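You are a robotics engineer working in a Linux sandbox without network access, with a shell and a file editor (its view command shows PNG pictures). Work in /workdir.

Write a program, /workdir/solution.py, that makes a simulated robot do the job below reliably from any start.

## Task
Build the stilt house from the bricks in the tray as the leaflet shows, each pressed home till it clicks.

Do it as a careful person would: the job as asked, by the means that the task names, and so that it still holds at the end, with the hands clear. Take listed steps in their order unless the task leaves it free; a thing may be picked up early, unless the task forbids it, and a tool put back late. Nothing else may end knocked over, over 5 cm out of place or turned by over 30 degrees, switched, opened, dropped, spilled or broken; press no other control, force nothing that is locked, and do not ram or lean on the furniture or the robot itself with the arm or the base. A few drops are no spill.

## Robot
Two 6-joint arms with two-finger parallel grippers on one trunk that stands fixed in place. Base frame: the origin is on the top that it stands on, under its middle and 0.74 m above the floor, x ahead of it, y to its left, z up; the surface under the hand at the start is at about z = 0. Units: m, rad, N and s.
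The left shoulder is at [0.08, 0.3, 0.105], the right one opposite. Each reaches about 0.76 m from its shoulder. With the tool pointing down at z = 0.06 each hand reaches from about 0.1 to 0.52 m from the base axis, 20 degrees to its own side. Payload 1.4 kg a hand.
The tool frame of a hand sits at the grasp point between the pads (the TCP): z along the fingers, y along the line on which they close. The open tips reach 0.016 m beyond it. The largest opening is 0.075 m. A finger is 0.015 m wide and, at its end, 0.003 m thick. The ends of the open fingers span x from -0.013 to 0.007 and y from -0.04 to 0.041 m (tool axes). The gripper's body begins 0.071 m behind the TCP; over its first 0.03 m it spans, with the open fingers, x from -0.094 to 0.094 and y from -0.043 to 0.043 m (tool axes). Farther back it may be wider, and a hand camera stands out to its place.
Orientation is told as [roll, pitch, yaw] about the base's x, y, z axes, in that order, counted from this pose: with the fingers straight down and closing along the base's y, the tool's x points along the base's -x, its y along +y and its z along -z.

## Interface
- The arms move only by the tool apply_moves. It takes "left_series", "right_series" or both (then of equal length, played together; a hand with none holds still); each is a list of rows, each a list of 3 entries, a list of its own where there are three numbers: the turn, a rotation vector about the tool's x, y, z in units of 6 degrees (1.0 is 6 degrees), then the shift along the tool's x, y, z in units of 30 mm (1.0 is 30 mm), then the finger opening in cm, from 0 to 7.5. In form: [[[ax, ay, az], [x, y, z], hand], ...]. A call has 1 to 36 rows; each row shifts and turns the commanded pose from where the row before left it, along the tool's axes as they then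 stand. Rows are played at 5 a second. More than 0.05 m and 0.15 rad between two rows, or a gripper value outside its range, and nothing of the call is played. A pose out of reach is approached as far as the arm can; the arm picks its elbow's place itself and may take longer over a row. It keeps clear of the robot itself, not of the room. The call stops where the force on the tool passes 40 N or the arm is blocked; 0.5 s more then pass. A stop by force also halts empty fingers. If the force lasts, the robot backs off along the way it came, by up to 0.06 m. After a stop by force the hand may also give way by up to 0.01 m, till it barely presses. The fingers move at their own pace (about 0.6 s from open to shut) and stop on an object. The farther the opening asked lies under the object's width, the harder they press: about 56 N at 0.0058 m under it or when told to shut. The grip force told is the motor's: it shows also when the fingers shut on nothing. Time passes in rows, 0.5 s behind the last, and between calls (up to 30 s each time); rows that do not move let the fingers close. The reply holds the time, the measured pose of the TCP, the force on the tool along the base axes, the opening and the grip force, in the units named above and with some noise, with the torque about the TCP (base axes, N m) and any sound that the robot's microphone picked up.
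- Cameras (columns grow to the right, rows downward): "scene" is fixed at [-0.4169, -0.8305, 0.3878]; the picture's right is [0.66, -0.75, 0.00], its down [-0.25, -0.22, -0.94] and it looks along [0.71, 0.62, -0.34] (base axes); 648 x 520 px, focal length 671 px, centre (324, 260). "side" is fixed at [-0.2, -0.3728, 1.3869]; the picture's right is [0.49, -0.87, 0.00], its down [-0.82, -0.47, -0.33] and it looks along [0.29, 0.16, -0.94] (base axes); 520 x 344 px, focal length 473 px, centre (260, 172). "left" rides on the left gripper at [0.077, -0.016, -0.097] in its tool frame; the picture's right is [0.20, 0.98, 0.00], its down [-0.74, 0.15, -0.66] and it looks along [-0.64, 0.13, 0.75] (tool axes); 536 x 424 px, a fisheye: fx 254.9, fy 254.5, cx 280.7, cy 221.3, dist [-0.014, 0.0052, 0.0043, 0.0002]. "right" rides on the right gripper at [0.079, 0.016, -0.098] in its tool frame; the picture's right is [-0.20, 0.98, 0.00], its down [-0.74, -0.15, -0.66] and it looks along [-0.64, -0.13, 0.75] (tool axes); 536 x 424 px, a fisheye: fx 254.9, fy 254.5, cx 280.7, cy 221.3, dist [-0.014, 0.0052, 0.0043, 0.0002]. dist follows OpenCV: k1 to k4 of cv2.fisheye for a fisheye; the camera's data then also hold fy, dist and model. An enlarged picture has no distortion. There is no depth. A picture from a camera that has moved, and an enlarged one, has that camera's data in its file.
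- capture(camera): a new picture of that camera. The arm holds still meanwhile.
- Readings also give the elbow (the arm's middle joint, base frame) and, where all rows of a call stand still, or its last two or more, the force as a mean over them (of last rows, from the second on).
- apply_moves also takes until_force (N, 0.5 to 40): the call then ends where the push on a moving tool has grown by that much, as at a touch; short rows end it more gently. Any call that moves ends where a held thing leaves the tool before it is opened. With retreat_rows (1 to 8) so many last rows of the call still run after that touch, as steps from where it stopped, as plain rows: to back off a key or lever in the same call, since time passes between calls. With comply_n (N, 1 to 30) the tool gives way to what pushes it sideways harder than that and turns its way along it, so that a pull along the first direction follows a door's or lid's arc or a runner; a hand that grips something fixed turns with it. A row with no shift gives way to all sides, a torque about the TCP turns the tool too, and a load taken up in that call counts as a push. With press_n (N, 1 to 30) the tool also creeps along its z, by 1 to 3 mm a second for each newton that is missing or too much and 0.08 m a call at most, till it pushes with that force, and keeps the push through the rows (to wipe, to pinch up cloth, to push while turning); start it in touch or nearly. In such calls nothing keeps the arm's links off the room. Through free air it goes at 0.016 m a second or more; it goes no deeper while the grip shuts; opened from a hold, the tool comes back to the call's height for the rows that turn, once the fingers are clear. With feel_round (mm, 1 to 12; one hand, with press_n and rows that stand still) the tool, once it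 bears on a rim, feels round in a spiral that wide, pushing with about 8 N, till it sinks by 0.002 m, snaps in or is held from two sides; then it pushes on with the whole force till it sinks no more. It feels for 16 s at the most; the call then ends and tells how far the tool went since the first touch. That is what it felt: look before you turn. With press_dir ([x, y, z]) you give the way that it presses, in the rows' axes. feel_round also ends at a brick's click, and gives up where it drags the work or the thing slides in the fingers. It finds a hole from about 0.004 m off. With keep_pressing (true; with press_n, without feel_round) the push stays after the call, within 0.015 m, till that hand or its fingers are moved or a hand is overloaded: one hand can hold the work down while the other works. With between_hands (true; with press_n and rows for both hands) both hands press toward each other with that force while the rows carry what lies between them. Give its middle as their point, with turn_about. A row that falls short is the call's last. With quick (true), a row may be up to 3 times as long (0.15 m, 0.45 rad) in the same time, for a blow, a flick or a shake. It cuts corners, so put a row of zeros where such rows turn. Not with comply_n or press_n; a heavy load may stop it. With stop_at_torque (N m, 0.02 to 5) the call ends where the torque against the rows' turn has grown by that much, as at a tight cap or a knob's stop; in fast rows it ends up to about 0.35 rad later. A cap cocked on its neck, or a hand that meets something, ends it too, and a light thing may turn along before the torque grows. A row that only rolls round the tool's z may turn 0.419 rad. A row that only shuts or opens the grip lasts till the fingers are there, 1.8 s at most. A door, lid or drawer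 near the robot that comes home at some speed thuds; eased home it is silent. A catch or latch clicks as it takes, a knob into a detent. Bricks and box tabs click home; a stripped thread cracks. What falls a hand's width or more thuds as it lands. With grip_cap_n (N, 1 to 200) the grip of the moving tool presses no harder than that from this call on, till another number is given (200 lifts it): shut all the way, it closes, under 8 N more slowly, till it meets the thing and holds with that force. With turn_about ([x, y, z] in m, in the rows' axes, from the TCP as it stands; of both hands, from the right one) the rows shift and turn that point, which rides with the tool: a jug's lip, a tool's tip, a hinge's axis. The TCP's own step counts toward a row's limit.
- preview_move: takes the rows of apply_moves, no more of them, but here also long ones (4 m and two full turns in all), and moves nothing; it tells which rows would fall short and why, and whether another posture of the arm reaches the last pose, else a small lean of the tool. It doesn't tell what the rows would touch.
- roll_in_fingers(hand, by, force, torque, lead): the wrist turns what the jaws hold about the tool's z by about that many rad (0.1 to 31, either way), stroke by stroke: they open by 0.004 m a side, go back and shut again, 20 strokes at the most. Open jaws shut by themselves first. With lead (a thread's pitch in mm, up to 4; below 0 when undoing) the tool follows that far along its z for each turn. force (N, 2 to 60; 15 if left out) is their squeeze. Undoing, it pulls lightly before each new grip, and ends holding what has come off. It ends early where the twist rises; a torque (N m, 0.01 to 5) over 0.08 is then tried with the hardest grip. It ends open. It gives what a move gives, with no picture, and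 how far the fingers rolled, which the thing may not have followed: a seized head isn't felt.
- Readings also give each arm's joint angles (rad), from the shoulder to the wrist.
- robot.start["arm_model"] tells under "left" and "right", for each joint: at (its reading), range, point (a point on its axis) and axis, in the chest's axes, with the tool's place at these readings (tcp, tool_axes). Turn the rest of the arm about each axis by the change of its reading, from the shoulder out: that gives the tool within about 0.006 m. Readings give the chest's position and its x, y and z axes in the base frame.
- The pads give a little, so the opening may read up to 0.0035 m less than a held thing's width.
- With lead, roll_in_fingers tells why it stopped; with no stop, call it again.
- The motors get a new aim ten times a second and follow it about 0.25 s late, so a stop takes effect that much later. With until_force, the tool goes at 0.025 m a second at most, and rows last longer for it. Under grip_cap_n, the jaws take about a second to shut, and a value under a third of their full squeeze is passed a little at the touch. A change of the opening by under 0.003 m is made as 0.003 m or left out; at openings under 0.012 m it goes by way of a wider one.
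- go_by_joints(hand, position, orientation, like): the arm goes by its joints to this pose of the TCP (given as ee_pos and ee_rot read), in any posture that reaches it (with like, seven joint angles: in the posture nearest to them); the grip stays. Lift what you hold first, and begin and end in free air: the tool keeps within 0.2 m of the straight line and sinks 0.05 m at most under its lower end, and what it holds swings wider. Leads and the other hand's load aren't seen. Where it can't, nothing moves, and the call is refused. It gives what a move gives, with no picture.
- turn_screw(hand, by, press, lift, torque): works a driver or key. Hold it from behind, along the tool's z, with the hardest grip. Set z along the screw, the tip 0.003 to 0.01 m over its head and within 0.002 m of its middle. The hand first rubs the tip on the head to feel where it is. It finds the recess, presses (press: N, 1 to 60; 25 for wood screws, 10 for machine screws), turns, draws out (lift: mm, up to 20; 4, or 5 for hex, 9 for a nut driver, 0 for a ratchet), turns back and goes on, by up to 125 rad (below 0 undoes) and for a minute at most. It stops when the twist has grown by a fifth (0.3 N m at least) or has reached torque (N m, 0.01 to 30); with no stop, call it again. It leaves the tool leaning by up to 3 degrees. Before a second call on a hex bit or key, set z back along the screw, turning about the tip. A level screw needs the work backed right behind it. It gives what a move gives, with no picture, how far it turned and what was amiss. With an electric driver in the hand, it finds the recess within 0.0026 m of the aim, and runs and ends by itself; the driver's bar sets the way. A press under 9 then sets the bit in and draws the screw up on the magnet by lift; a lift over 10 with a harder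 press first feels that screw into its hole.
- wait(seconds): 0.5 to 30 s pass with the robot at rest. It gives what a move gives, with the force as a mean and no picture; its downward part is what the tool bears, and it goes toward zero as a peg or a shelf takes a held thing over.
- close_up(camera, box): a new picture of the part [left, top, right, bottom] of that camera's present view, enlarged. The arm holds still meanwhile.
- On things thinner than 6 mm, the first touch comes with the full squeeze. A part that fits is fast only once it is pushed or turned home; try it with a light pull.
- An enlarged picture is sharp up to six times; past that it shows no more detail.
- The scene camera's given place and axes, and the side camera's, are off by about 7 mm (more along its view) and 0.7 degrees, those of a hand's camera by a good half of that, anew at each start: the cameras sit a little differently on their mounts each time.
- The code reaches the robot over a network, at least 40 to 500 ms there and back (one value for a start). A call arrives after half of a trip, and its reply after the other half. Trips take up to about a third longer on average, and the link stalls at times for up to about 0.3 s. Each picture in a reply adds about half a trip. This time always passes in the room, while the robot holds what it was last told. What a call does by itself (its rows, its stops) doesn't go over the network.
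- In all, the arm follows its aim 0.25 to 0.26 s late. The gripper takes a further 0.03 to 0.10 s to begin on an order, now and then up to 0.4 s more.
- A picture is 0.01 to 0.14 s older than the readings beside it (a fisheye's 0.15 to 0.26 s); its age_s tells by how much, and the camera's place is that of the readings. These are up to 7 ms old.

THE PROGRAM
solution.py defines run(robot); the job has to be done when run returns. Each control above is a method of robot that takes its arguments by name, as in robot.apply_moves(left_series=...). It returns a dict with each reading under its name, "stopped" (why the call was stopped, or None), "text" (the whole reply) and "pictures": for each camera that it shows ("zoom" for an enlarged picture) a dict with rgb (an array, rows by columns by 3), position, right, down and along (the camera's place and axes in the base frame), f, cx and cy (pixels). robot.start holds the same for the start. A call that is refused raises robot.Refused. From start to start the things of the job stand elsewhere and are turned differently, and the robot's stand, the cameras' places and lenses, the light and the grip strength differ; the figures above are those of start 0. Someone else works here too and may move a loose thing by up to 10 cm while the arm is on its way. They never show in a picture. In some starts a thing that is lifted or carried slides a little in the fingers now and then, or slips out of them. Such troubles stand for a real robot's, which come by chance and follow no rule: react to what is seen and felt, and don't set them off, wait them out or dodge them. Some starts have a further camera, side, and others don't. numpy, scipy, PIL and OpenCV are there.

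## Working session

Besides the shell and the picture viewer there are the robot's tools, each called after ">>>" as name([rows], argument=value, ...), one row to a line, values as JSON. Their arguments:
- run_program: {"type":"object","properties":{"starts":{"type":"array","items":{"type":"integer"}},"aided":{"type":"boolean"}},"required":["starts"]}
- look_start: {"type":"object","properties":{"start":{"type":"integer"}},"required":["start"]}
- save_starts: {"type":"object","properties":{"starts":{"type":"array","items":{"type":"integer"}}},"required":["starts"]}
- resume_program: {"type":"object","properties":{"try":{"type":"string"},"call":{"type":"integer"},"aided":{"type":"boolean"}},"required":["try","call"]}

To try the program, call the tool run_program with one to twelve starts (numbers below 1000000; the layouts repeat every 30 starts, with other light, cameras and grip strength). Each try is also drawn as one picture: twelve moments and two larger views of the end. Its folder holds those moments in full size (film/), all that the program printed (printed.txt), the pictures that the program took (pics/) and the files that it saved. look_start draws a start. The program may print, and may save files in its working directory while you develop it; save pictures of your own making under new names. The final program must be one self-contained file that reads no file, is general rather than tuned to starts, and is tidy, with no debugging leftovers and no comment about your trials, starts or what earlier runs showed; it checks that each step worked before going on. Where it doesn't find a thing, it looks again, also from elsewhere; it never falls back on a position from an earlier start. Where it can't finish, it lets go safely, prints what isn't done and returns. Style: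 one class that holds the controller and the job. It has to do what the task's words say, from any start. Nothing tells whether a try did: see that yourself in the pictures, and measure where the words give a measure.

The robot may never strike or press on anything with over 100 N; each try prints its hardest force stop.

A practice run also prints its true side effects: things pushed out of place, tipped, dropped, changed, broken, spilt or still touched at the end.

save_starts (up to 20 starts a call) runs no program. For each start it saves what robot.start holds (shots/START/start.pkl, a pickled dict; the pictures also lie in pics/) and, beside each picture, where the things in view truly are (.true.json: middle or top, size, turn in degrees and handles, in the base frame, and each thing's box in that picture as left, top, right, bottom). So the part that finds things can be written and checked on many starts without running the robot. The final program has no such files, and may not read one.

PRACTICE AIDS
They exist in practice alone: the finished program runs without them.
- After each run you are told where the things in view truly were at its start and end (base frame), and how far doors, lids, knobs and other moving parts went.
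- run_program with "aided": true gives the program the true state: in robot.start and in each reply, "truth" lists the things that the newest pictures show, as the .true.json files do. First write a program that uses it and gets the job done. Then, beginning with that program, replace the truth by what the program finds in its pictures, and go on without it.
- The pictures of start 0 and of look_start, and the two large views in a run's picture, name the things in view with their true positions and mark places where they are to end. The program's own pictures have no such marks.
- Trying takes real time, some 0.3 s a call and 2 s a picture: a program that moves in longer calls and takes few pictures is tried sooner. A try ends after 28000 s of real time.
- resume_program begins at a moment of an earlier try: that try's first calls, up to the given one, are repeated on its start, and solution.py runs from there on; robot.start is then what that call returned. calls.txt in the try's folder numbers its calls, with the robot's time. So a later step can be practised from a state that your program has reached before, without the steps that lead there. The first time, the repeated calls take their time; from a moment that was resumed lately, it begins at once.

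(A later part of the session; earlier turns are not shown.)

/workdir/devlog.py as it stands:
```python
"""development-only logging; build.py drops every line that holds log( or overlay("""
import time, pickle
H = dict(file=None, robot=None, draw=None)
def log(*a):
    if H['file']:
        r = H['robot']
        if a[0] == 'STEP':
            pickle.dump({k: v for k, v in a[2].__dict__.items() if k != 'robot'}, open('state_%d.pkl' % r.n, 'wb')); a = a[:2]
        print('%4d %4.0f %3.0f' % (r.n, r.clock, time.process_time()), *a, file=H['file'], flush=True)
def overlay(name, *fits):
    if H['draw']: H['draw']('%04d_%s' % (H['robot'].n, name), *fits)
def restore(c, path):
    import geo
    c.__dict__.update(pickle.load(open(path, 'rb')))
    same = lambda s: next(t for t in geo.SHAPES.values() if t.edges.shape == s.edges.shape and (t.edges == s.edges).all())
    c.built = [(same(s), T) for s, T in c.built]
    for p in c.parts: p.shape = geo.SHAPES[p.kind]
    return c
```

```bash
cd /workdir && ls && wc -l *.py && cat geo.py
```

```text
__pycache__
arm.py
body.py
dbg.py
dev.py
devlog.py
devrun.py
exp2.py
exp3.py
exp4.py
geo.py
job.py
kin.py
lay.py
lg.sh
lib0.py
off.py
pics
plan.py
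rec.py
runs
see.py
sh.py
shots
solution.py
start0
t1.py
t10.py
t11.py
t12.py
t13.py
t14.py
t15.py
t16.py
t17.py
t18.py
t19.py
t2.py
t20.py
t21.py
t3.py
t4.py
t5.py
t6.py
t7.py
t8.py
t9.py
tools_sheet.py
v
vis.py
    89 arm.py
   194 body.py
    12 dbg.py
    24 dev.py
    18 devlog.py
    13 devrun.py
    87 exp2.py
    41 exp3.py
    23 exp4.py
   557 geo.py
   407 job.py
    30 kin.py
    24 lay.py
    55 lib0.py
    29 off.py
   206 plan.py
    19 rec.py
    92 see.py
    14 sh.py
    13 solution.py
    19 t1.py
    32 t10.py
    19 t11.py
    20 t12.py
    20 t13.py
    24 t14.py
    27 t15.py
    11 t16.py
    19 t17.py
    34 t18.py
     8 t19.py
    28 t2.py
    10 t20.py
    10 t21.py
    22 t3.py
    53 t4.py
    34 t5.py
    33 t6.py
    21 t7.py
    21 t8.py
    22 t9.py
    12 tools_sheet.py
   130 vis.py
  2576 total
from itertools import islice
from types import SimpleNamespace as NS

import cv2
import numpy as np
from scipy.optimize import least_squares
from scipy.spatial import ConvexHull

# ---------------------------------------------------------------- rigid motions

EYE = np.eye(4)
DOWN = np.diag([-1.0, 1.0, -1.0])


def rx(a):
    c, s = np.cos(a), np.sin(a)
    return np.array([[1, 0, 0], [0, c, -s], [0, s, c]])


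def ry(a):
    c, s = np.cos(a), np.sin(a)
    return np.array([[c, 0, s], [0, 1, 0], [-s, 0, c]])


def rz(a):
    c, s = np.cos(a), np.sin(a)
    return np.array([[c, -s, 0], [s, c, 0], [0, 0, 1]])


def rotation(vector):
    return cv2.Rodrigues(np.array(vector, float))[0]


def rotvec(R):
    v = np.array([R[2, 1] - R[1, 2], R[0, 2] - R[2, 0], R[1, 0] - R[0, 1]]) / 2
    s, c = np.linalg.norm(v), (R[0, 0] + R[1, 1] + R[2, 2] - 1) / 2
    if c < -0.99:
        return cv2.Rodrigues(np.ascontiguousarray(R[:3, :3]))[0].ravel()
    return v * np.arctan2(s, c) / s if s > 1e-9 else v


def pose(R=EYE[:3, :3], p=(0, 0, 0)):
    T = np.eye(4)
    T[:3, :3], T[:3, 3] = R, p
    return T


def shift(x=0.0, y=0.0, z=0.0):
    return pose(p=(x, y, z))


def inverse(T):
    return pose(T[:3, :3].T, -T[:3, :3].T @ T[:3, 3])


def apply(T, points):
    return np.asarray(points) @ T[:3, :3].T + T[:3, 3]


def nudge(x):
    """The pose for a small turn x[:3] and shift x[3:]."""
    return pose(rotation(x[:3]), x[3:])


def gap(A, B):
    """The turn and shift that lead from pose A to pose B, in A's axes."""
    D = inverse(A) @ B
    return np.r_[rotvec(D), D[:3, 3]]


def heading(T):
    return np.arctan2(T[1, 0], T[0, 0])


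def levelled(T):
    return pose(rz(heading(T)), T[:3, 3])


def wrap(a, period=2 * np.pi):
    return (a + period / 2) % period - period / 2


def norm(v):
    return np.linalg.norm(v, axis=-1)


# ---------------------------------------------------------------- shapes

PITCH, BRICK, PLATE, PLAY = 0.016, 0.0192, 0.0064, 0.0002
STUD_HEIGHT, STUD_RADIUS, HOLE_RADIUS = 0.0045, 0.0046, 0.0028
SLOPE_LIP = 0.00675
TRAY, RIM, TRAY_HALF = 0.004, 0.011, np.array([0.132, 0.37])
WINDOW_SIDE, WINDOW_SILL, WINDOW_LINTEL = 0.005, 0.006, 0.006


def planes_of(corners):
    return np.unique(ConvexHull(corners).equations.round(7), axis=0)


def line_points(a, b, step=0.0015):
    a, b = np.array(a, float), np.array(b, float)
    n = max(2, int(norm(b - a) / step))
    return a + (np.arange(n)[:, None] + 0.5) / n * (b - a), np.tile((b - a) / norm(b - a), (n, 1))


def rests_of(corners, centre, turns):
    """The poses in which a shape can lie on the level z = 0 with its centre over the origin, upright first."""
    rests = []
    for plane in sorted(planes_of(corners), key=lambda p: p[2]):
        axis = np.cross(plane[:3], (0, 0, -1)) + (1e-9, 0, 0)
        T = pose(rotation(axis / norm(axis) * np.arccos(np.clip(-plane[2], -1, 1))))
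        T = shift(*-apply(T, centre)[:2], -plane[3]) @ T
        feet = apply(T, corners)
        stable = ConvexHull(feet[feet[:, 2] < 3e-4, :2]).equations[:, 2].max() < -0.13 * apply(T, centre)[2]
        if stable and not any(norm(rz(2 * np.pi * k / turns) @ T[2, :3] - R[2, :3]) < 0.2 for k in range(turns) for R in rests):
            rests.append(T)
    return rests


def make_shape(nx, ny, height, slope=False, window=False):
    """A brick of nx by ny studs about the middle of its underside; a slope falls toward +x.

    edges holds points on its visible edges, each with its tangent and, where one side of the
    edge is known to be the brighter, the way to that side.
    """
    a, b = nx * PITCH / 2 - PLAY, ny * PITCH / 2 - PLAY
    top = [(a, SLOPE_LIP), (PITCH - nx * PITCH / 2, height)] if slope else [(a, height)]
    profile = [(-a, 0), (a, 0)] + top + [(-a, height)]
    outlines = [profile]
    if window:
        w, lo, hi = a - WINDOW_SIDE, WINDOW_SILL, height - WINDOW_LINTEL
        outlines.append([(-w, lo), (w, lo), (w, hi), (-w, hi)])
    lines = [((x, -b, z), (x, b, z)) for x, z in profile]
    lines += [((x0, y, z0), (x1, y, z1)) for o in outlines for y in (-b, b)
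              for (x0, z0), (x1, z1) in zip(o, o[1:] + o[:1])]
    edges = [np.c_[p, t, 0 * p] for p, t in (line_points(*line) for line in lines)]
    studs = PITCH * np.array([(i - (nx - 1) / 2, j - (ny - 1) / 2)
                              for i in range(1 if slope else nx) for j in range(ny)])
    rim = height + STUD_HEIGHT
    for radius, z, n, side in ((STUD_RADIUS, rim, 14, -1), (HOLE_RADIUS, rim, 12, 1), (STUD_RADIUS, height, 10, 1)):
        t = (np.arange(n) + 0.5) * 2 * np.pi / n
        out, along = np.c_[np.cos(t), np.sin(t), 0 * t], np.c_[-np.sin(t), np.cos(t), 0 * t]
        edges += [np.c_[out * radius + (x, y, z), along, side * out] for x, y in studs]
    corners = np.array([(x, y, z) for x, z in profile for y in (-b, b)])
    turns = 1 if slope else 4 if nx == ny else 2
    tops = [(x + i * STUD_RADIUS, y + j * STUD_RADIUS, rim) for x, y in studs for i, j in ((1, 0), (-1, 0), (0, 1), (0, -1))]
    hull = np.vstack([corners, tops])
    hull, centre = hull[ConvexHull(hull).vertices], np.array([0, 0, height / 2])
    return NS(edges=np.vstack(edges), corners=hull, planes=planes_of(corners), studs=studs, half=np.array([a, b]),
              height=height, centre=centre, rests=rests_of(hull, centre, turns), turns=turns, slope=slope, window=window)


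SHAPES = {
    "green": make_shape(8, 8, PLATE),
    "brown": make_shape(2, 2, BRICK),
    "beige": make_shape(6, 3, PLATE),
    "white": make_shape(4, 1, 2 * BRICK, window=True),
    "yellow": make_shape(4, 1, 2 * BRICK, window=True),
    "red": make_shape(3, 4, BRICK, slope=True),
    "black": make_shape(4, 2, PLATE),
    "grey": make_shape(2, 2, BRICK, slope=True),
    "blue": make_shape(2, 2, BRICK),
}
# Lightness, redness and yellowness of the kinds against what they lie on, then that itself; and their spreads.
COLOURS = np.array([(-1.28, -1.0, 0.04), (-1.29, 0.38, 0.37), (-0.29, 0.06, 0.27), (-0.05, -0.06, -0.16),
                    (-0.55, 0.35, 1.39), (-0.84, 1.47, 0.8), (-1.55, -0.1, -0.33), (-0.52, -0.06, -0.22),
                    (-1.02, -0.55, -1.43), (0, 0, 0)], np.float32)
COLOUR_SPREADS = np.array([(0.4, 0.3, 0.15), (0.3, 0.13, 0.24), (0.3, 0.06, 0.09), (0.22, 0.05, 0.07),
                           (0.35, 0.12, 0.35), (0.35, 0.35, 0.25), (0.27, 0.07, 0.12), (0.22, 0.05, 0.07),
                           (0.35, 0.2, 0.35), (0.35, 0.05, 0.06)], np.float32)

# The outline of the finger on the tool's +y side as the hand camera sees it; y counts from its pad.
FINGER_OUTLINE = 1e-3 * np.array([(6.7, 21.6, -45), (6.6, 7.7, -11.2), (6.7, 2.9, 16), (6.7, 0, 16),
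                                  (-5.9, 0, 16), (-32.6, 0.9, -15)])
# Cuts through that finger: z, its front and back along x, its thickness.
FINGER_CUTS = 1e-3 * np.array([(16, 6.7, -5.9, 2.9), (-11.2, 6.7, -29.5, 7.7), (-33, 6.7, -52, 16.6),
                               (-46, 6.7, -94, 22), (-62, 6.7, -94, 23)])
TIP = 0.016


def solid(corners):
    return NS(corners=np.array(corners), planes=planes_of(corners), studs=())


def box(xs, ys, zs):
    return solid([(x, y, z) for x in xs for y in ys for z in zs])


def drum(x, y, radius, zs):
    return solid([(x + radius * np.cos(a), y + radius * np.sin(a), z) for a in np.arange(10) * np.pi / 5 for z in zs])


# The robot's pole and the feet of its arms.
ROBOT = [(shape, EYE) for shape in [drum(0, 0, 0.056, (0, 0.045)), drum(0, 0, 0.044, (0, 0.11)), drum(-0.02, 0, 0.04, (0, 0.3))]
         + [drum(0.06, y, 0.052, (0, 0.15)) for y in (-0.3, 0.3)]
         + [box((0.022, 0.098), (y - 0.102, y + 0.102), (0, 0.003)) for y in (-0.3, 0.3)]]
# In the tray's frame: its rim, and the leaflet's stand, which leans back behind it.
RIMS = ([box(side * TRAY_HALF[0] + np.array([-0.004, 0.004]), TRAY_HALF[1] * np.array([-1, 1]), (0, RIM)) for side in (1, -1)]
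        + [box(TRAY_HALF[0] * np.array([-1, 1]), side * TRAY_HALF[1] + np.array([-0.004, 0.004]), (0, RIM)) for side in (1, -1)])
LEAFLET = solid([(x, y, z) for x, z in ((0.145, 0), (0.285, 0.275), (0.33, 0)) for y in (-0.21, 0.24)])


def finger_edges(width):
    edges = []
    for side in (1, -1):
        outline = (FINGER_OUTLINE + (0, width / 2, 0)) * (1, side, 1)
        outward = [(0, side, 0), (0, side, 0), (1, 0, 1), (0, -side, 0), (0, -side, 0)]
        for a, b, out in zip(outline, outline[1:], outward):
            p, t = line_points(a, b, 0.001)
            edges.append(np.c_[p, t, np.tile(out, (len(p), 1))])
    return np.vstack(edges)


def finger_solids(width, grow=0.001):
    """Convex pieces that hold the fingers and the gripper's body, in the tool frame."""
    pieces = [[(x, y, z) for x in (0.008, -0.096) for y in (-0.045, 0.045) for z in (-0.056, -0.2)]]
    for side in (1, -1):
        for pair in zip(FINGER_CUTS, FINGER_CUTS[1:]):
            pieces.append([(x, side * (width / 2 + y), z + grow) for z, front, back, thick in pair
                           for x in (front + grow, back - grow) for y in (-grow, thick + grow)])
    return [solid(corners) for corners in pieces]


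def hand_points(side):
    """Points that stand for a hand: x, y, z in the tool frame, a radius, and the finger (1, -1 or 0) that carries each."""
    points = []
    for z in np.r_[np.arange(0.016, -0.015, -0.003), np.arange(-0.02, -0.063, -0.007)]:
        front, back, thick = (np.interp(-z, -FINGER_CUTS[:, 0], column) for column in FINGER_CUTS.T[1:])
        xs = np.linspace(back, front, int((front - back) / (0.003 + 0.15 * (TIP - z))) + 2)
        points += [(x, finger * y, z, 0.04 * max(0, -z), finger) for x in xs for y in (0, thick) for finger in (1, -1)]
    points += [(x, y, -0.062, 0.01, 0) for x in np.linspace(-0.088, 0, 6) for y in np.linspace(-0.04, 0.04, 6)]
    points += [(x, y, -0.08, 0.016, 0) for x in (-0.08, -0.044, -0.008) for y in (-0.03, 0, 0.03)]
    points += [(0.081, 0.016 * side, -0.101, 0.023, 0), (0.05, 0.012 * side, -0.11, 0.012, 0), (0.025, 0.008 * side, -0.118, 0.012, 0)]
    return np.array(points + [(-0.044, 0, z, 0.045, 0) for z in (-0.115, -0.145, -0.175)])


def outline_points(shape):
    """Points with no radius on a shape's edges."""
    return np.pad(np.vstack([shape.corners, shape.edges[~shape.edges[:, 6:].any(1), :3][::4]]), ((0, 0), (0, 1)))


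def moved_balls(T, balls):
< truncated lines 363-396 >
... / (at_eye - at_point + 1e-12)
    out[out] = (np.where((at_eye > 0) & (at_point < 0), t, 0).max(1)
                < np.where((at_eye < 0) & (at_point > 0), t, 1).min(1))
    if len(shape.studs):
        ray = local - eye
        t = (np.array([shape.height, shape.height + STUD_HEIGHT - 5e-5]) - eye[2]) / (ray[:, 2:] + 1e-12)
        lo, hi = np.clip(t.min(1), 0, 1), np.clip(t.max(1), 0, 1)
        start, run = eye[:2] + lo[:, None] * ray[:, :2], (hi - lo)[:, None] * ray[:, :2]
        i = np.flatnonzero((hi > lo) & ~out & (np.abs(start) < shape.half + 0.01).all(1))
        to_stud, run = shape.studs[None] - start[i, None], run[i, None]
        s = np.clip((to_stud * run).sum(2) / ((run ** 2).sum(2) + 1e-14), 0, 1)
        out[i] = (norm(to_stud - s[..., None] * run) < STUD_RADIUS - 5e-5).any(1)
    return out


def moved_edges(T, edges):
    R = T[:3, :3].T
    return np.c_[apply(T, edges[:, :3]), edges[:, 3:6] @ R, edges[:, 6:] @ R]


# ---------------------------------------------------------------- pictures

def project(picture, points):
    """Pixels of points given in the camera's frame."""
    x, y, z = np.moveaxis(np.asarray(points), -1, 0)
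    if "dist" in picture:
        r = np.hypot(x, y) + 1e-12
        t = np.arctan2(r, z)
        scale = t * (1 + sum(k * t ** (2 * i + 2) for i, k in enumerate(picture["dist"]))) / r
    else:
        scale = 1 / np.maximum(z, 1e-6)
    return np.stack([picture["cx"] - 0.5 + picture["f"] * x * scale,
                     picture["cy"] - 0.5 + picture.get("fy", picture["f"]) * y * scale], -1)


def sample(image, pixels):
    pixels = pixels.astype(np.float32)
    return cv2.remap(image, pixels[..., 0], pixels[..., 1], cv2.INTER_LINEAR, borderMode=cv2.BORDER_REPLICATE)


def make_patch(view, centre, radius, scale):
    """The part of a view round a point, as if seen head-on at so many pixels a metre."""
    aim = apply(inverse(view.camera), centre)
    ahead = aim / norm(aim)
    right = np.cross((0, 1, 0), ahead)
    right /= norm(right)
    R = np.c_[right, np.cross(ahead, right), ahead]
    half, f = int(radius * scale), scale * norm(aim)
    grid = (np.arange(2 * half) + 0.5 - half) / f
    pixels = project(view.picture, np.stack(np.broadcast_arrays(grid[None], grid[:, None], 1.0), -1) @ R.T)
    source = view.picture["rgb"].astype(np.float32)
    shrink = norm(pixels[half, half + 1] - pixels[half, half])
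    source = cv2.GaussianBlur(source, (0, 0), max(0.6, 0.8 * shrink))
    valid = ((pixels > 1) & (pixels < np.array(source.shape[1::-1]) - 2)).all(-1)
    rgb = sample(source, pixels)
    valid = cv2.erode(valid.astype(np.uint8), np.ones((7, 7), np.uint8), borderValue=0)
    return NS(camera=view.camera @ pose(R), lens=dict(f=f, cx=half, cy=half), rgb=rgb, tones=tones_of(rgb), valid=valid,
              scale=scale, cache={})


def seen_edges(patch, edges, T, solids):
    """Those edge points of a model at T that lie in the patch and that no (shape, pose) hides."""
    back = inverse(patch.camera)
    points = apply(back @ T, edges[:, :3])
    pixels = np.clip(project(patch.lens, points), 0, len(patch.valid) - 1).astype(int)
    keep = np.flatnonzero((patch.valid[pixels[:, 1], pixels[:, 0]] > 0) & (points[:, 2] > 0.02))
    for shape, place in solids:
        keep = keep[~hidden(shape, back @ place, points[keep])]
    return edges[keep]


def edge_pixels(patch, edges, T):
    """Pixels of edge points, their normals (toward the brighter side) and whether that side is known."""
    e = moved_edges(inverse(patch.camera) @ T, edges)
    pixels = project(patch.lens, e[:, :3])
    along = project(patch.lens, e[:, :3] + 1e-4 * e[:, 3:6]) - pixels
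    normals = along[:, ::-1] * (-1, 1) / (norm(along)[:, None] + 1e-12)
    side = ((project(patch.lens, e[:, :3] + 1e-4 * e[:, 6:]) - pixels) * normals).sum(1)
    return pixels, normals * np.where(side < 0, -1, 1)[:, None], edges[:, 6:].any(1)


def saturate(contrast):
    return contrast / (contrast + 0.12)


def find_edges(patch, pixels, normals, signed, reach):
    """Offset and strength of the likeliest edge along each normal."""
    steps = np.arange(-reach - 2, reach + 3)
    line = pixels[:, None] + steps[:, None] * normals[:, None]
    across = normals[:, None, ::-1] * (1, -1)
    profile = sum(sample(patch.tones, line + k * across) for k in (-1.5, 0, 1.5)) / 3
    slope = profile[:, 2:] - profile[:, :-2]
    strength = np.where(signed[:, None], np.maximum(slope[..., 0], -0.25 * slope[..., 0]), norm(slope))
    inner = strength[:, 1:-1]
    score = ((inner >= strength[:, :-2]) & (inner > strength[:, 2:])) * saturate(inner)
    score = score * np.exp(-0.5 * (steps[2:-2] / (0.6 * reach)) ** 2)
    i, j = np.arange(len(pixels)), score.argmax(1)
    a, b, c = strength[i, j], strength[i, j + 1], strength[i, j + 2]
    found = score[i, j] > 0
    return (steps[j + 2] + 0.5 * (a - c) / np.minimum(a - 2 * b + c, -1e-6)) * found, b * found


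def refine(sights, T, prior, spread, reaches=(5, 4, 3, 2, 2)):
    """Fit a model's pose to the edges in one or more (patch, edge points).

    spread tells how far the pose may lie from prior: three turns and three shifts, in its axes.
    """
    stiffness = 4 / np.square(spread)
    for reach in reaches:
        matches = []
        for patch, edges in sights:
            pixels, normals, signed = edge_pixels(patch, edges, T)
            offsets, strength = find_edges(patch, pixels, normals, signed, reach)
            matches.append((normals, (pixels * normals).sum(1) + offsets, saturate(strength) * (strength > 0.02)))
        for _ in range(3):
            A, b, merits = np.zeros((6, 6)), stiffness * gap(T, prior), []
            for (patch, edges), (normals, wanted, trust) in zip(sights, matches):
                to_camera = inverse(patch.camera) @ T
                points = apply(to_camera, edges[:, :3])
                miss = wanted - (project(patch.lens, points) * normals).sum(1)
                pull = np.c_[normals, -(normals * points[:, :2]).sum(1) / points[:, 2]]
                pull = patch.lens["f"] / points[:, 2:] * pull @ to_camera[:3, :3]
                J = np.c_[np.cross(edges[:, :3], pull), pull]
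                weighted = J.T * trust / (1 + (miss / (0.3 * reach)) ** 2)
                A, b = A + weighted @ J, b + weighted @ miss
                merits.append(trust * np.exp(-0.5 * (miss / 0.8) ** 2))
            T = T @ nudge(np.linalg.solve(A + np.diag(stiffness), b))
    merits = np.concatenate(merits)
    return NS(T=T, score=merits.mean(), merits=merits, information=A / 4, count=len(merits))


def responses(patch, margin):
    """Half-size maps of how well an edge fits each pixel: 16 signed directions, then 8 unsigned."""
    if margin not in patch.cache:
        small = cv2.resize(patch.tones, None, fx=0.5, fy=0.5, interpolation=cv2.INTER_AREA)
        gx, gy = cv2.Sobel(small, -1, 1, 0) / 4, cv2.Sobel(small, -1, 0, 1) / 4
        grey, full = np.hypot(gx[..., 0], gy[..., 0]) + 1e-4, np.sqrt((gx ** 2 + gy ** 2).sum(2)) + 1e-4
        angles = np.arange(16) * np.pi / 8
        maps = [np.maximum((gx[..., 0] * np.cos(a) + gy[..., 0] * np.sin(a)) / grey, 0) ** 3 * saturate(grey)
                for a in angles]
        maps += [(norm(gx * np.cos(a) + gy * np.sin(a)) / full) ** 4 * saturate(full) for a in angles[:8]]
        valid = patch.valid[::2, ::2]
        maps = [cv2.GaussianBlur(m, (0, 0), 0.8) - 0.8 * cv2.GaussianBlur(m, (0, 0), 5) for m in maps]
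        patch.cache[margin] = np.array([np.pad(m * valid, margin) for m in maps], np.float32)
    return patch.cache[margin]


def slide(patch, edges, T, reach):
    """Shift a model across the patch to where its edges fit best: the score and the pose."""
    margin = int(reach * patch.scale / 2)
    maps = responses(patch, margin)
    edges = edges[::max(1, len(edges) // 400)]
    pixels, normals, signed = edge_pixels(patch, edges, T)
    bins = np.round(np.arctan2(normals[:, 1], normals[:, 0]) * 8 / np.pi).astype(int)
    bins = np.where(signed, bins % 16, 16 + bins % 8)
    cells = np.clip(np.round(pixels / 2 - 0.25), 0, len(patch.valid) // 2 - 1).astype(int)
    total = np.zeros((2 * margin + 1,) * 2, np.float32)
    for k, (x, y) in zip(bins, cells):
        total += maps[k, y:y + 2 * margin + 1, x:x + 2 * margin + 1]
    row, column = np.unravel_index(total.argmax(), total.shape)
    depth = apply(inverse(patch.camera) @ T, edges[:, :3].mean(0))[2]
    step = patch.camera[:3, :2] @ (np.array([column, row]) - margin) * 2 * depth / patch.lens["f"]
    return total.max() / len(edges), shift(*step) @ T


def tones_of(rgb):
    """Lightness, redness and yellowness, on a log scale."""
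    r, g, b = np.moveaxis(np.log(rgb + 20.0), -1, 0)
    return np.stack([np.log(rgb.mean(-1) + 20), 1.2 * (r - g), 0.7 * (r + g) - 1.4 * b], -1).astype(np.float32)


def cover(view, solids):
    """The pixels of a view that these (shape, pose) fill."""
    mask = np.zeros(view.picture["rgb"].shape[:2], np.uint8)
    for shape, T in solids:
        corners = apply(inverse(view.camera) @ T, shape.corners)
        corners = corners[corners[:, 2] > 0]
        if len(corners) > 2:
            pixels = np.clip(project(view.picture, corners), -5000, 5000)
            cv2.fillConvexPoly(mask, cv2.convexHull(pixels.round().astype(np.int32)), 1)
    return mask


def usable(view, solids=()):
    """The pixels of a view that show neither the hand, these solids nor the lens's rim."""
    picture = view.picture
    free = 1 - cover(view, view.hand + list(solids))
    free[[0, -1]] = free[:, [0, -1]] = 0
    if "dist" in picture:
        free &= cv2.circle(0 * free, (int(picture["cx"]), int(picture["cy"])), int(picture["f"]), 1, -1)
    return cv2.erode(free, np.ones((7, 7), np.uint8))


def on_level(view, pixels, z):
    """Where the rays through these pixels meet a level plane."""
    picture = view.picture
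    u = (np.reshape(pixels, (-1, 2)) + 0.5 - (picture["cx"], picture["cy"])) / (picture["f"], picture.get("fy", picture["f"]))
    if "dist" in picture:
        u = cv2.fisheye.undistortPoints(u[None], np.eye(3), np.array(picture["dist"], float))[0]
    rays = np.c_[u, np.ones(len(u))] @ view.camera[:3, :3].T
    return view.camera[:3, 3] + rays * (z - view.camera[2, 3]) / np.minimum(rays[:, 2:], -0.05)


def colour_names(view, free):
    """For each pixel the number of the kind whose colour it has."""
    tones = tones_of(cv2.GaussianBlur(view.picture["rgb"], (0, 0), 1.0))
    busy = cv2.GaussianBlur(cv2.cornerMinEigenVal(tones[..., 0].copy(), 7, ksize=3), (0, 0), 2) > 0.03 ** 2
    plain, ground = (free > 0) & ~busy, np.median(tones[free > 0], 0)
    for tolerance in ((1.1, 0.15, 0.3), (0.4, 0.08, 0.1)):
        weight = plain * (np.abs(tones - ground) < tolerance).all(2)
        sums = cv2.resize(np.dstack([tones * weight[..., None], weight]).astype(np.float32), None, fx=0.25, fy=0.25,
                          interpolation=cv2.INTER_AREA)
        sums = cv2.GaussianBlur(sums, (0, 0), 4) + 0.03 * cv2.GaussianBlur(sums, (0, 0), 12)
        ground = cv2.resize(sums[..., :3] / (sums[..., 3:] + 1e-9), free.shape[::-1])
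    costs = [(((tones - ground - colour) / spread) ** 2).sum(2) + np.log(spread).sum()
             for colour, spread in zip(COLOURS, COLOUR_SPREADS)]
    return np.argmin(costs, 0)


def blobs(mask, least):
    """The outlines of a mask's patches of at least so many pixels, the largest first."""
    mask = mask.astype(np.uint8)
    for operation, size in ((cv2.MORPH_OPEN, 3), (cv2.MORPH_CLOSE, 5), (cv2.MORPH_OPEN, 7)):
        mask = cv2.morphologyEx(mask, operation, cv2.getStructuringElement(cv2.MORPH_ELLIPSE, (size, size)))
    outlines = cv2.findContours(mask, cv2.RETR_EXTERNAL, cv2.CHAIN_APPROX_NONE)[0]
    return sorted((o[:, 0] for o in outlines if cv2.contourArea(o) >= least), key=cv2.contourArea, reverse=True)


def green_patches(view):
    """Outlines of the green patches that have about the base plate's size, each with a pose for it."""
    found, tones = [], tones_of(cv2.GaussianBlur(view.picture["rgb"], (0, 0), 0.8))
    for outline in blobs((tones[..., 1] < -0.2) * (tones[..., 2] > -0.45) * usable(view), 300):
        flat = on_level(view, outline, 0.01)[:, :2].astype(np.float32)
        middle, size, angle = cv2.minAreaRect(flat)
        misfit = np.abs(np.log(np.array(size) / 0.13 + 1e-6)).sum() + 2 - 2 * cv2.contourArea(flat) / (np.prod(size) + 1e-9)
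        if misfit < 1.2:
            found.append((misfit, outline, pose(rz(np.radians(angle)), (*middle, TRAY))))
    return [f[1:] for f in sorted(found, key=lambda f: f[0])]


def fit_outline(view, shape, outline, guess):
    """The pose near a guess at which a shape has this outline in the picture."""
    t = np.arange(48) * np.pi / 24
    ways = np.array([np.cos(t), np.sin(t)])
    size = view.picture["f"] / norm(guess[:3, 3] - view.camera[:3, 3]) * 0.001

    def misses(x):
        pixels = project(view.picture, apply(inverse(view.camera) @ guess @ nudge(x), shape.corners))
        return np.r_[((pixels @ ways).max(0) - (outline @ ways).max(0) - 0.7) / size, x / (0.06, 0.06, 0.1, 0.05, 0.05, 0.02)]

    return guess @ nudge(least_squares(misses, np.zeros(6), loss="cauchy", x_scale=0.01).x)


def find_tray(views, inside):
    """The pose of the tray round a point, with x toward its far side."""
    cell, count = 0.002, 340
    steps = cell * np.arange(-count, count + 1)
    grid = np.stack(np.broadcast_arrays(inside[0] + steps, inside[1] + steps[:, None], RIM), -1)
    total, weights = 0, 0.05
    for view in views:
        points = apply(inverse(view.camera), grid)
        pixels, steep = project(view.picture, points), view.camera[2, 3] / norm(points)
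        light = cv2.GaussianBlur(sample(tones_of(view.picture["rgb"])[..., 0], pixels), (0, 0), 1)
        weight = cv2.erode(sample(usable(view), pixels), np.ones((5, 5))) * (steep > 0.3) * steep ** 2
        total += weight * np.minimum(cv2.morphologyEx(light, cv2.MORPH_TOPHAT, np.ones((6, 6))), 0.12)
        weights += weight
    ridges, (a, b) = (total / weights).astype(np.float32), np.round(TRAY_HALF / cell).astype(int)

    def best_at(degrees):
        turned = cv2.warpAffine(ridges, cv2.getRotationMatrix2D((count, count), degrees, 1), ridges.shape)
        sides = []
        for axis, run, away in ((1, (1, 2 * b), a), (0, (2 * a, 1), b)):
            line = cv2.blur(turned, run)
            line = np.clip(line - np.maximum(np.roll(line, 4, axis), np.roll(line, -4, axis)), 0, 0.05)
            line = cv2.GaussianBlur(line, (0, 0), 1.5) + 0.003
            sides += [np.roll(line, k, axis)[count - b:count + b, count - a:count + a] for k in (away, -away)]
        _, score, _, at = cv2.minMaxLoc(np.prod(sides, 0))
        return score, degrees, cell * (at[0] - a), cell * (at[1] - b)

    rough = max(map(best_at, np.arange(-75, 75, 1.0)))[1]
    _, degrees, x, y = max(map(best_at, rough + np.arange(-0.8, 0.9, 0.2)))
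    return pose(rz(np.radians(degrees)), (*inside[:2], 0)) @ shift(x, y)
```

```bash
cd /workdir && cat arm.py body.py
```

```text
from geo import *

# ---------------------------------------------------------------- arms

JOINT_RANGE = np.array([(-2.583, -1.536, 0.035, -1.536, 0.035, -2.059), (3.019, 2.059, 3.054, 1.536, 3.107, 2.059)])
SHOULDER, UPPER_ARM, FOREARM = np.array([0.02, 0, 0.105]), 0.264, np.array([-0.06, 0, 0.245])
WRIST, HAND = 0.074, np.array([0.044, 0, 0.1663])
# Guesses and spreads of an arm's errors: six joint offsets, the give of four joints under the
# arm's weight, the camera's turn and shift on its mount, and the turn and shift of the arm's foot.
ERROR_GUESS = np.r_[np.zeros(6), 0.001, 0.002, 0.022, 0.02, np.zeros(6), 0, -0.012, np.zeros(4)]
ERROR_SPREAD = np.r_[0.02, 0.02, 0.02, 0.05, 0.04, 0.07, 0.001, 0.002, 0.005, 0.01, [0.005] * 3, [0.0005] * 3,
                     0.01, 0.01, 0.001, 0.01, 0.01, 0.003]


def foot(side):
    return np.array([0.06, -0.3 * side, 0])


def links(side, q):
    """Where the shoulder, the elbow and the wrist's two joints are, and the tool's pose."""
    turn, pitch = rz(side * q[0]), np.cumsum(q[1:4])
    chain = [SHOULDER, ry(pitch[0])[:, 2] * UPPER_ARM, ry(pitch[1]) @ FOREARM, ry(pitch[2])[:, 2] * WRIST]
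    joints = np.cumsum(chain, 0) @ turn.T + foot(side)
    R = turn @ ry(pitch[2] - np.pi) @ rx(side * (np.pi / 2 - q[4])) @ rz(-side * q[5]) @ DOWN
    return joints, pose(R, joints[3] + R @ HAND)


def forward(side, q):
    return links(side, q)[1]


def backward(side, T):
    """The joint angles for a tool pose, whatever their range, or None if it is too far."""
    wrist = T[:3, 3] - T[:3, :3] @ HAND - foot(side)
    turn = np.arctan2(wrist[1], wrist[0])
    M = rz(-turn) @ T[:3, :3] @ DOWN
    pitch, lean, roll = np.arctan2(M[0, 2], M[2, 2]), np.arcsin(-M[1, 2]), np.arctan2(M[1, 0], M[1, 1])
    out, up = np.hypot(*wrist[:2]) - SHOULDER[0] + WRIST * np.sin(pitch), wrist[2] - SHOULDER[2] + WRIST * np.cos(pitch)
    fore = np.hypot(FOREARM[0], FOREARM[2])
    bend = (out ** 2 + up ** 2 - UPPER_ARM ** 2 - fore ** 2) / (2 * UPPER_ARM * fore)
    if abs(bend) > 1:
        return None
    shoulder = np.arctan2(out, up) - np.arctan2(fore * np.sqrt(1 - bend ** 2), UPPER_ARM + fore * bend)
    elbow = np.arccos(bend) - np.arctan2(FOREARM[0], FOREARM[2])
    return np.array([side * turn, shoulder, elbow, pitch + np.pi - shoulder - elbow, np.pi / 2 - side * lean, -side * roll])


def joint_room(q):
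    """How far the joints are from their ends and the elbow from being straight."""
    return -1.0 if q is None else min((q - JOINT_RANGE[0]).min(), (JOINT_RANGE[1] - q).min(), q[2] - 0.45)


def true_joints(side, q, errors, push=0):
    """The links' angles for the angles that the motors read, while the tool pushes down with so many newtons."""
    joints, tool = links(side, q)
    points = np.vstack([joints, apply(tool, [(-0.04, 0, -0.11), (0, 0, TIP)])]) @ rz(side * q[0])
    weights = np.array([0, 9.8, 4.9, 3.9, 7.8, -push])
    torques = [weights[i:] @ (points[i:, 0] - points[i, 0]) for i in range(3)]
    torques.append(side * weights[3:] @ (points[3:, 1] - points[3, 1]))
    return q + errors[:6] + np.r_[0, torques * errors[6:10], 0]


def stand(side, errors):
    return shift(*foot(side)) @ nudge(errors[16:22]) @ shift(*-foot(side))


def true_tool(side, q, errors):
    return stand(side, errors) @ forward(side, true_joints(side, q, errors))


def joints_for(arm, T, push=0):
    """What the motors have to read for the tool to be truly at T, or None."""
    wanted = backward(arm.side, inverse(arm.stand) @ T)
    if wanted is None:
        return None
    q = wanted - arm.errors[:6]
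    for _ in range(2):
        q = q + wanted - true_joints(arm.side, q, arm.errors, push)
    return q


def read_tool(reply, name):
    roll, pitch, yaw = reply[name + "_ee_rot"]
    return pose(rz(yaw) @ ry(pitch) @ rx(roll) @ DOWN, reply[name + "_ee_pos"])


def read_camera(picture):
    u, _, vt = np.linalg.svd(np.array([picture["right"], picture["down"], picture["along"]]).T)
    return pose(u @ vt, picture["position"])
from arm import *
from devlog import log, overlay


def line(side, a, b):
    """Joint angles along the straight way of the tool from one posture to another."""
    A, B = forward(side, a), forward(side, b)
    step = gap(A, B)
    way = [backward(side, A @ nudge(step * t)) for t in np.linspace(0, 1, 3 + int(norm(step[3:]) / 0.006))]
    return sweep(a, b) if any(q is None for q in way) else np.array(way)


def sweep(a, b):
    return np.linspace(a, b, 3 + int(np.abs(b - a).max() / 0.03))


def timed(side, way, pace):
    """A way's postures row by row, with a soft start and end."""
    poses = [forward(side, q) for q in way]
    steps = np.array([gap(a, b) for a, b in zip(poses, poses[1:])])
    run = np.r_[0, np.cumsum(np.maximum(norm(steps[:, :3]) / 0.125, norm(steps[:, 3:]) / 0.04) / pace + 1e-9)]
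    for count in range(1, 999):
        i = np.arange(count) + 0.5
        done = np.cumsum(np.minimum(1, np.minimum(i / 1.5, i[::-1] / 2.5)))
        if done[-1] >= run[-1]:
            return np.array([np.interp(done * run[-1] / done[-1], run, angles) for angles in way.T]).T


def model_edges(pieces):
    return np.vstack([moved_edges(place, shape.edges) for shape, place in pieces])


def placed(pieces, T):
    return [(shape, T @ place) for shape, place in pieces]


class Controller:
    def __init__(self, robot):
        self.robot = robot
        self.arms = self.right, self.left = [self.make_arm(*a) for a in (("right", 1), ("left", -1))]

    def make_arm(self, name, side):
        start = self.robot.start
        tool, lens = read_tool(start, name), start["pictures"][name]
        mount, q = inverse(tool) @ read_camera(lens), backward(side, tool)
        return NS(name=name, side=side, q=q, command=None, lean=np.zeros(6), opening=0.075, width=0.075, held=None,
                  lag=1e-3 * np.array([(-5, -22, -12, -7, -11, -10), (10, 9, 17, 9, 14, 15)]), lens=lens,
                  points=hand_points(side), told_mount=mount, mount=mount, errors=ERROR_GUESS, stand=stand(side, ERROR_GUESS), sightings=[])

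    # ------------------------------------------------------------ moving

    def call(self, control, **arguments):
        reply = getattr(self.robot, control)(**arguments)
        for arm in self.arms:
            if arm.name + "_ee_pos" in reply:
                q = backward(arm.side, read_tool(reply, arm.name))
                arm.q = np.delete(reply[arm.name + "_joint angles"], 2) if joint_room(q) < 0 else q
                arm.width = reply[arm.name + "_width"]
        self.reply = reply
        return reply

    def resync(self, arm):
        """Put the commanded pose, which a stop leaves unknown, where the hand is."""
        tool = forward(arm.side, arm.q)
        R = tool[:3, :3] @ DOWN
        angles = [np.arctan2(R[2, 1], R[2, 2]), -np.arcsin(R[2, 0]), heading(R)]
        arm.command, arm.lean = arm.q, np.zeros(6)
        self.call("go_by_joints", hand=arm.name, position=tool[:3, 3].tolist(), orientation=[float(a) for a in angles])

    def play(self, arm, commands, **options):
        """Command these postures, one a row."""
        rows, last = [], forward(arm.side, arm.command)
        for q in commands:
            goal = forward(arm.side, q)
            whole = gap(last, goal)
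            count = int(max(norm(whole[:3]) / 0.148, norm(whole[3:]) / 0.049)) + 1
            poses = [last @ nudge(whole * i / count) for i in range(count + 1)]
            for step in map(gap, poses, poses[1:]):
                rows.append([(step[:3] / np.radians(6)).tolist(), (step[3:] / 0.03).tolist(), float(100 * arm.opening)])
            last = goal
        for i in range(0, len(rows), 36):
            reply = self.call("apply_moves", **{arm.name + "_series": rows[i:i + 36]}, **options)
            if reply["stopped"] or any("out of reach" in key for key in reply):
                arm.command = None
                if not options:
                    raise RuntimeError(f"the {arm.name} arm was stopped")
                return
        arm.command = None if "press_n" in options else commands[-1]

    def follow(self, arm, ways, pace=1.0, hold=0, **options):
        """Go along ways of postures, leading each joint by what its friction holds it back."""
        if arm.command is None:
            self.resync(arm)
        commands, last = [], ways[0][0]
        for way in ways:
            for q in timed(arm.side, way, pace):
                arm.lean = np.where(np.abs(q - last) > 3e-4, np.where(q > last, arm.lag[1], arm.lag[0]), arm.lean)
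                commands.append(np.clip(q + arm.lean, JOINT_RANGE[0] + 0.01, JOINT_RANGE[1] - 0.01))
                last = q
        self.play(arm, commands + commands[-1:] * hold, **options)

    def grip(self, arm, opening, **options):
        if arm.command is None:
            self.resync(arm)
        arm.opening = float(np.clip(opening, 0, 0.075))
        self.play(arm, [arm.command] * 2, **options)

    def tool(self, arm):
        return true_tool(arm.side, arm.q, arm.errors)

    # ------------------------------------------------------------ seeing

    def look(self, arm, centre, radius):
        """An enlarged picture of a ball in the room, or None if that is out of view."""
        aim = apply(inverse(self.tool(arm) @ arm.mount), centre)
        middle, half = project(arm.lens, aim), max(45, 1.05 * arm.lens["f"] * np.arctan(radius / norm(aim)))
        size = arm.lens["rgb"].shape[1::-1]
        if (middle < 10).any() or (middle + 10 > size).any():
            return None
        box = np.clip([middle - half, middle + half], 0, size).ravel()
        picture = self.robot.close_up(camera=arm.name, box=box.tolist())["pictures"]["zoom"]
        return self.view_of(arm, picture)

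    def view_of(self, arm, picture):
        q = backward(arm.side, read_camera(picture) @ inverse(arm.told_mount))
        tool = true_tool(arm.side, q, arm.errors)
        return NS(picture=picture, q=q, tool=tool, camera=tool @ arm.mount @ nudge(arm.errors[10:16]),
                  hand=[(solid, tool) for solid in finger_solids(arm.width)])

    def fit(self, view, pieces, guess, spread, reach, turns=(0,), others=(), centre=None, radius=None, depths=(0,)):
        """Find a model of (shape, pose) pieces within reach of a guessed pose, turned by one of turns."""
        edges = model_edges(pieces)
        if centre is None:
            middle = (edges[:, :3].min(0) + edges[:, :3].max(0)) / 2
            centre, radius = apply(guess, middle), norm(edges[:, :3] - middle).max() + 0.003
        ray = view.camera[:3, 3] - centre
        sharp = view.picture["f"] / norm(ray)

        def seen(patch, T):
            return seen_edges(patch, edges, T, view.hand + list(others) + placed(pieces, T))

        patch = make_patch(view, centre, radius + reach, min(2000, 180 / (radius + reach), 1.5 * sharp))
        found = []
        for turn in turns:
            T = guess @ pose(rz(turn))
            e = seen(patch, T)
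            found += [(*slide(patch, e, shift(*ray * depth) @ T, reach), e) for depth in depths if len(e) > 20]
        fits = []
        for _, T, e in sorted(found, key=lambda a: -a[0])[:3]:
            prior = guess @ pose(rz(heading(inverse(guess) @ T))) if len(turns) > 3 else guess
            fits.append((refine([(patch, e)], T, prior, spread), prior))
        if not fits:
            return NS(T=guess, score=0, count=0)
        best, prior = max(fits, key=lambda f: f[0].score)
        patch = make_patch(view, apply(best.T @ inverse(guess), centre), radius, min(3500, 300 / radius, 1.5 * sharp))
        e = seen(patch, best.T)
        if len(e) < 20:
            return NS(T=guess, score=0, count=0)
        best = refine([(patch, e)], best.T, prior, spread)
        best.patch, best.edges = patch, e
        return best

    def find_mount(self, arm):
        """Find where the camera truly sits from how it sees the fingers."""
        sights = []
        for opening in (0.04, 0.075):
            self.grip(arm, opening)
            self.play(arm, [arm.command])
            view = self.look(arm, apply(self.tool(arm), (0, 0, -0.005)), 0.06)
            patch = make_patch(NS(picture=view.picture, camera=arm.told_mount), (0, 0, 0), 0.06, 3000)
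            sights.append((patch, seen_edges(patch, finger_edges(arm.width), EYE, [])))
        ray = arm.told_mount[:3, 3] / norm(arm.told_mount[:3, 3])
        starts = sorted((slide(*sight, shift(*ray * depth), 0.014) for sight in sights
                         for depth in np.linspace(-0.012, 0.012, 13)), key=lambda a: -a[0])
        fit = max((refine(sights, T, EYE, [0.007] * 3 + [0.005] * 3) for _, T in starts[:5]), key=lambda f: f.score)
        arm.mount = inverse(fit.T) @ arm.told_mount
        return fit.score

    def calibrate(self, arm, base, loose):
        """Fit the arm's errors, and the base plate's pose, to all sightings of that plate."""
        def plate(x):
            return base @ pose(rz(x[22]), (x[23], x[24], 0))

        def misses(x):
            mount, out = arm.mount @ nudge(x[10:16]), []
            for q, X in arm.sightings:
                miss = gap(plate(x), true_tool(arm.side, q, x) @ mount @ X)
                miss = miss / np.repeat((0.012, 0.003), 3) / norm(X[:3, 3])
                out.append(miss / (1 + (miss / 3) ** 2) ** 0.35)
            return np.r_[np.ravel(out), (x[:22] - ERROR_GUESS) / ERROR_SPREAD, x[22:] / (5 * loose, loose, loose)]

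        x = least_squares(misses, np.r_[arm.errors, 0, 0, 0], x_scale=0.01, ftol=1e-4).x
        arm.errors, arm.stand = x[:22], stand(arm.side, x)
        return plate(x)
```

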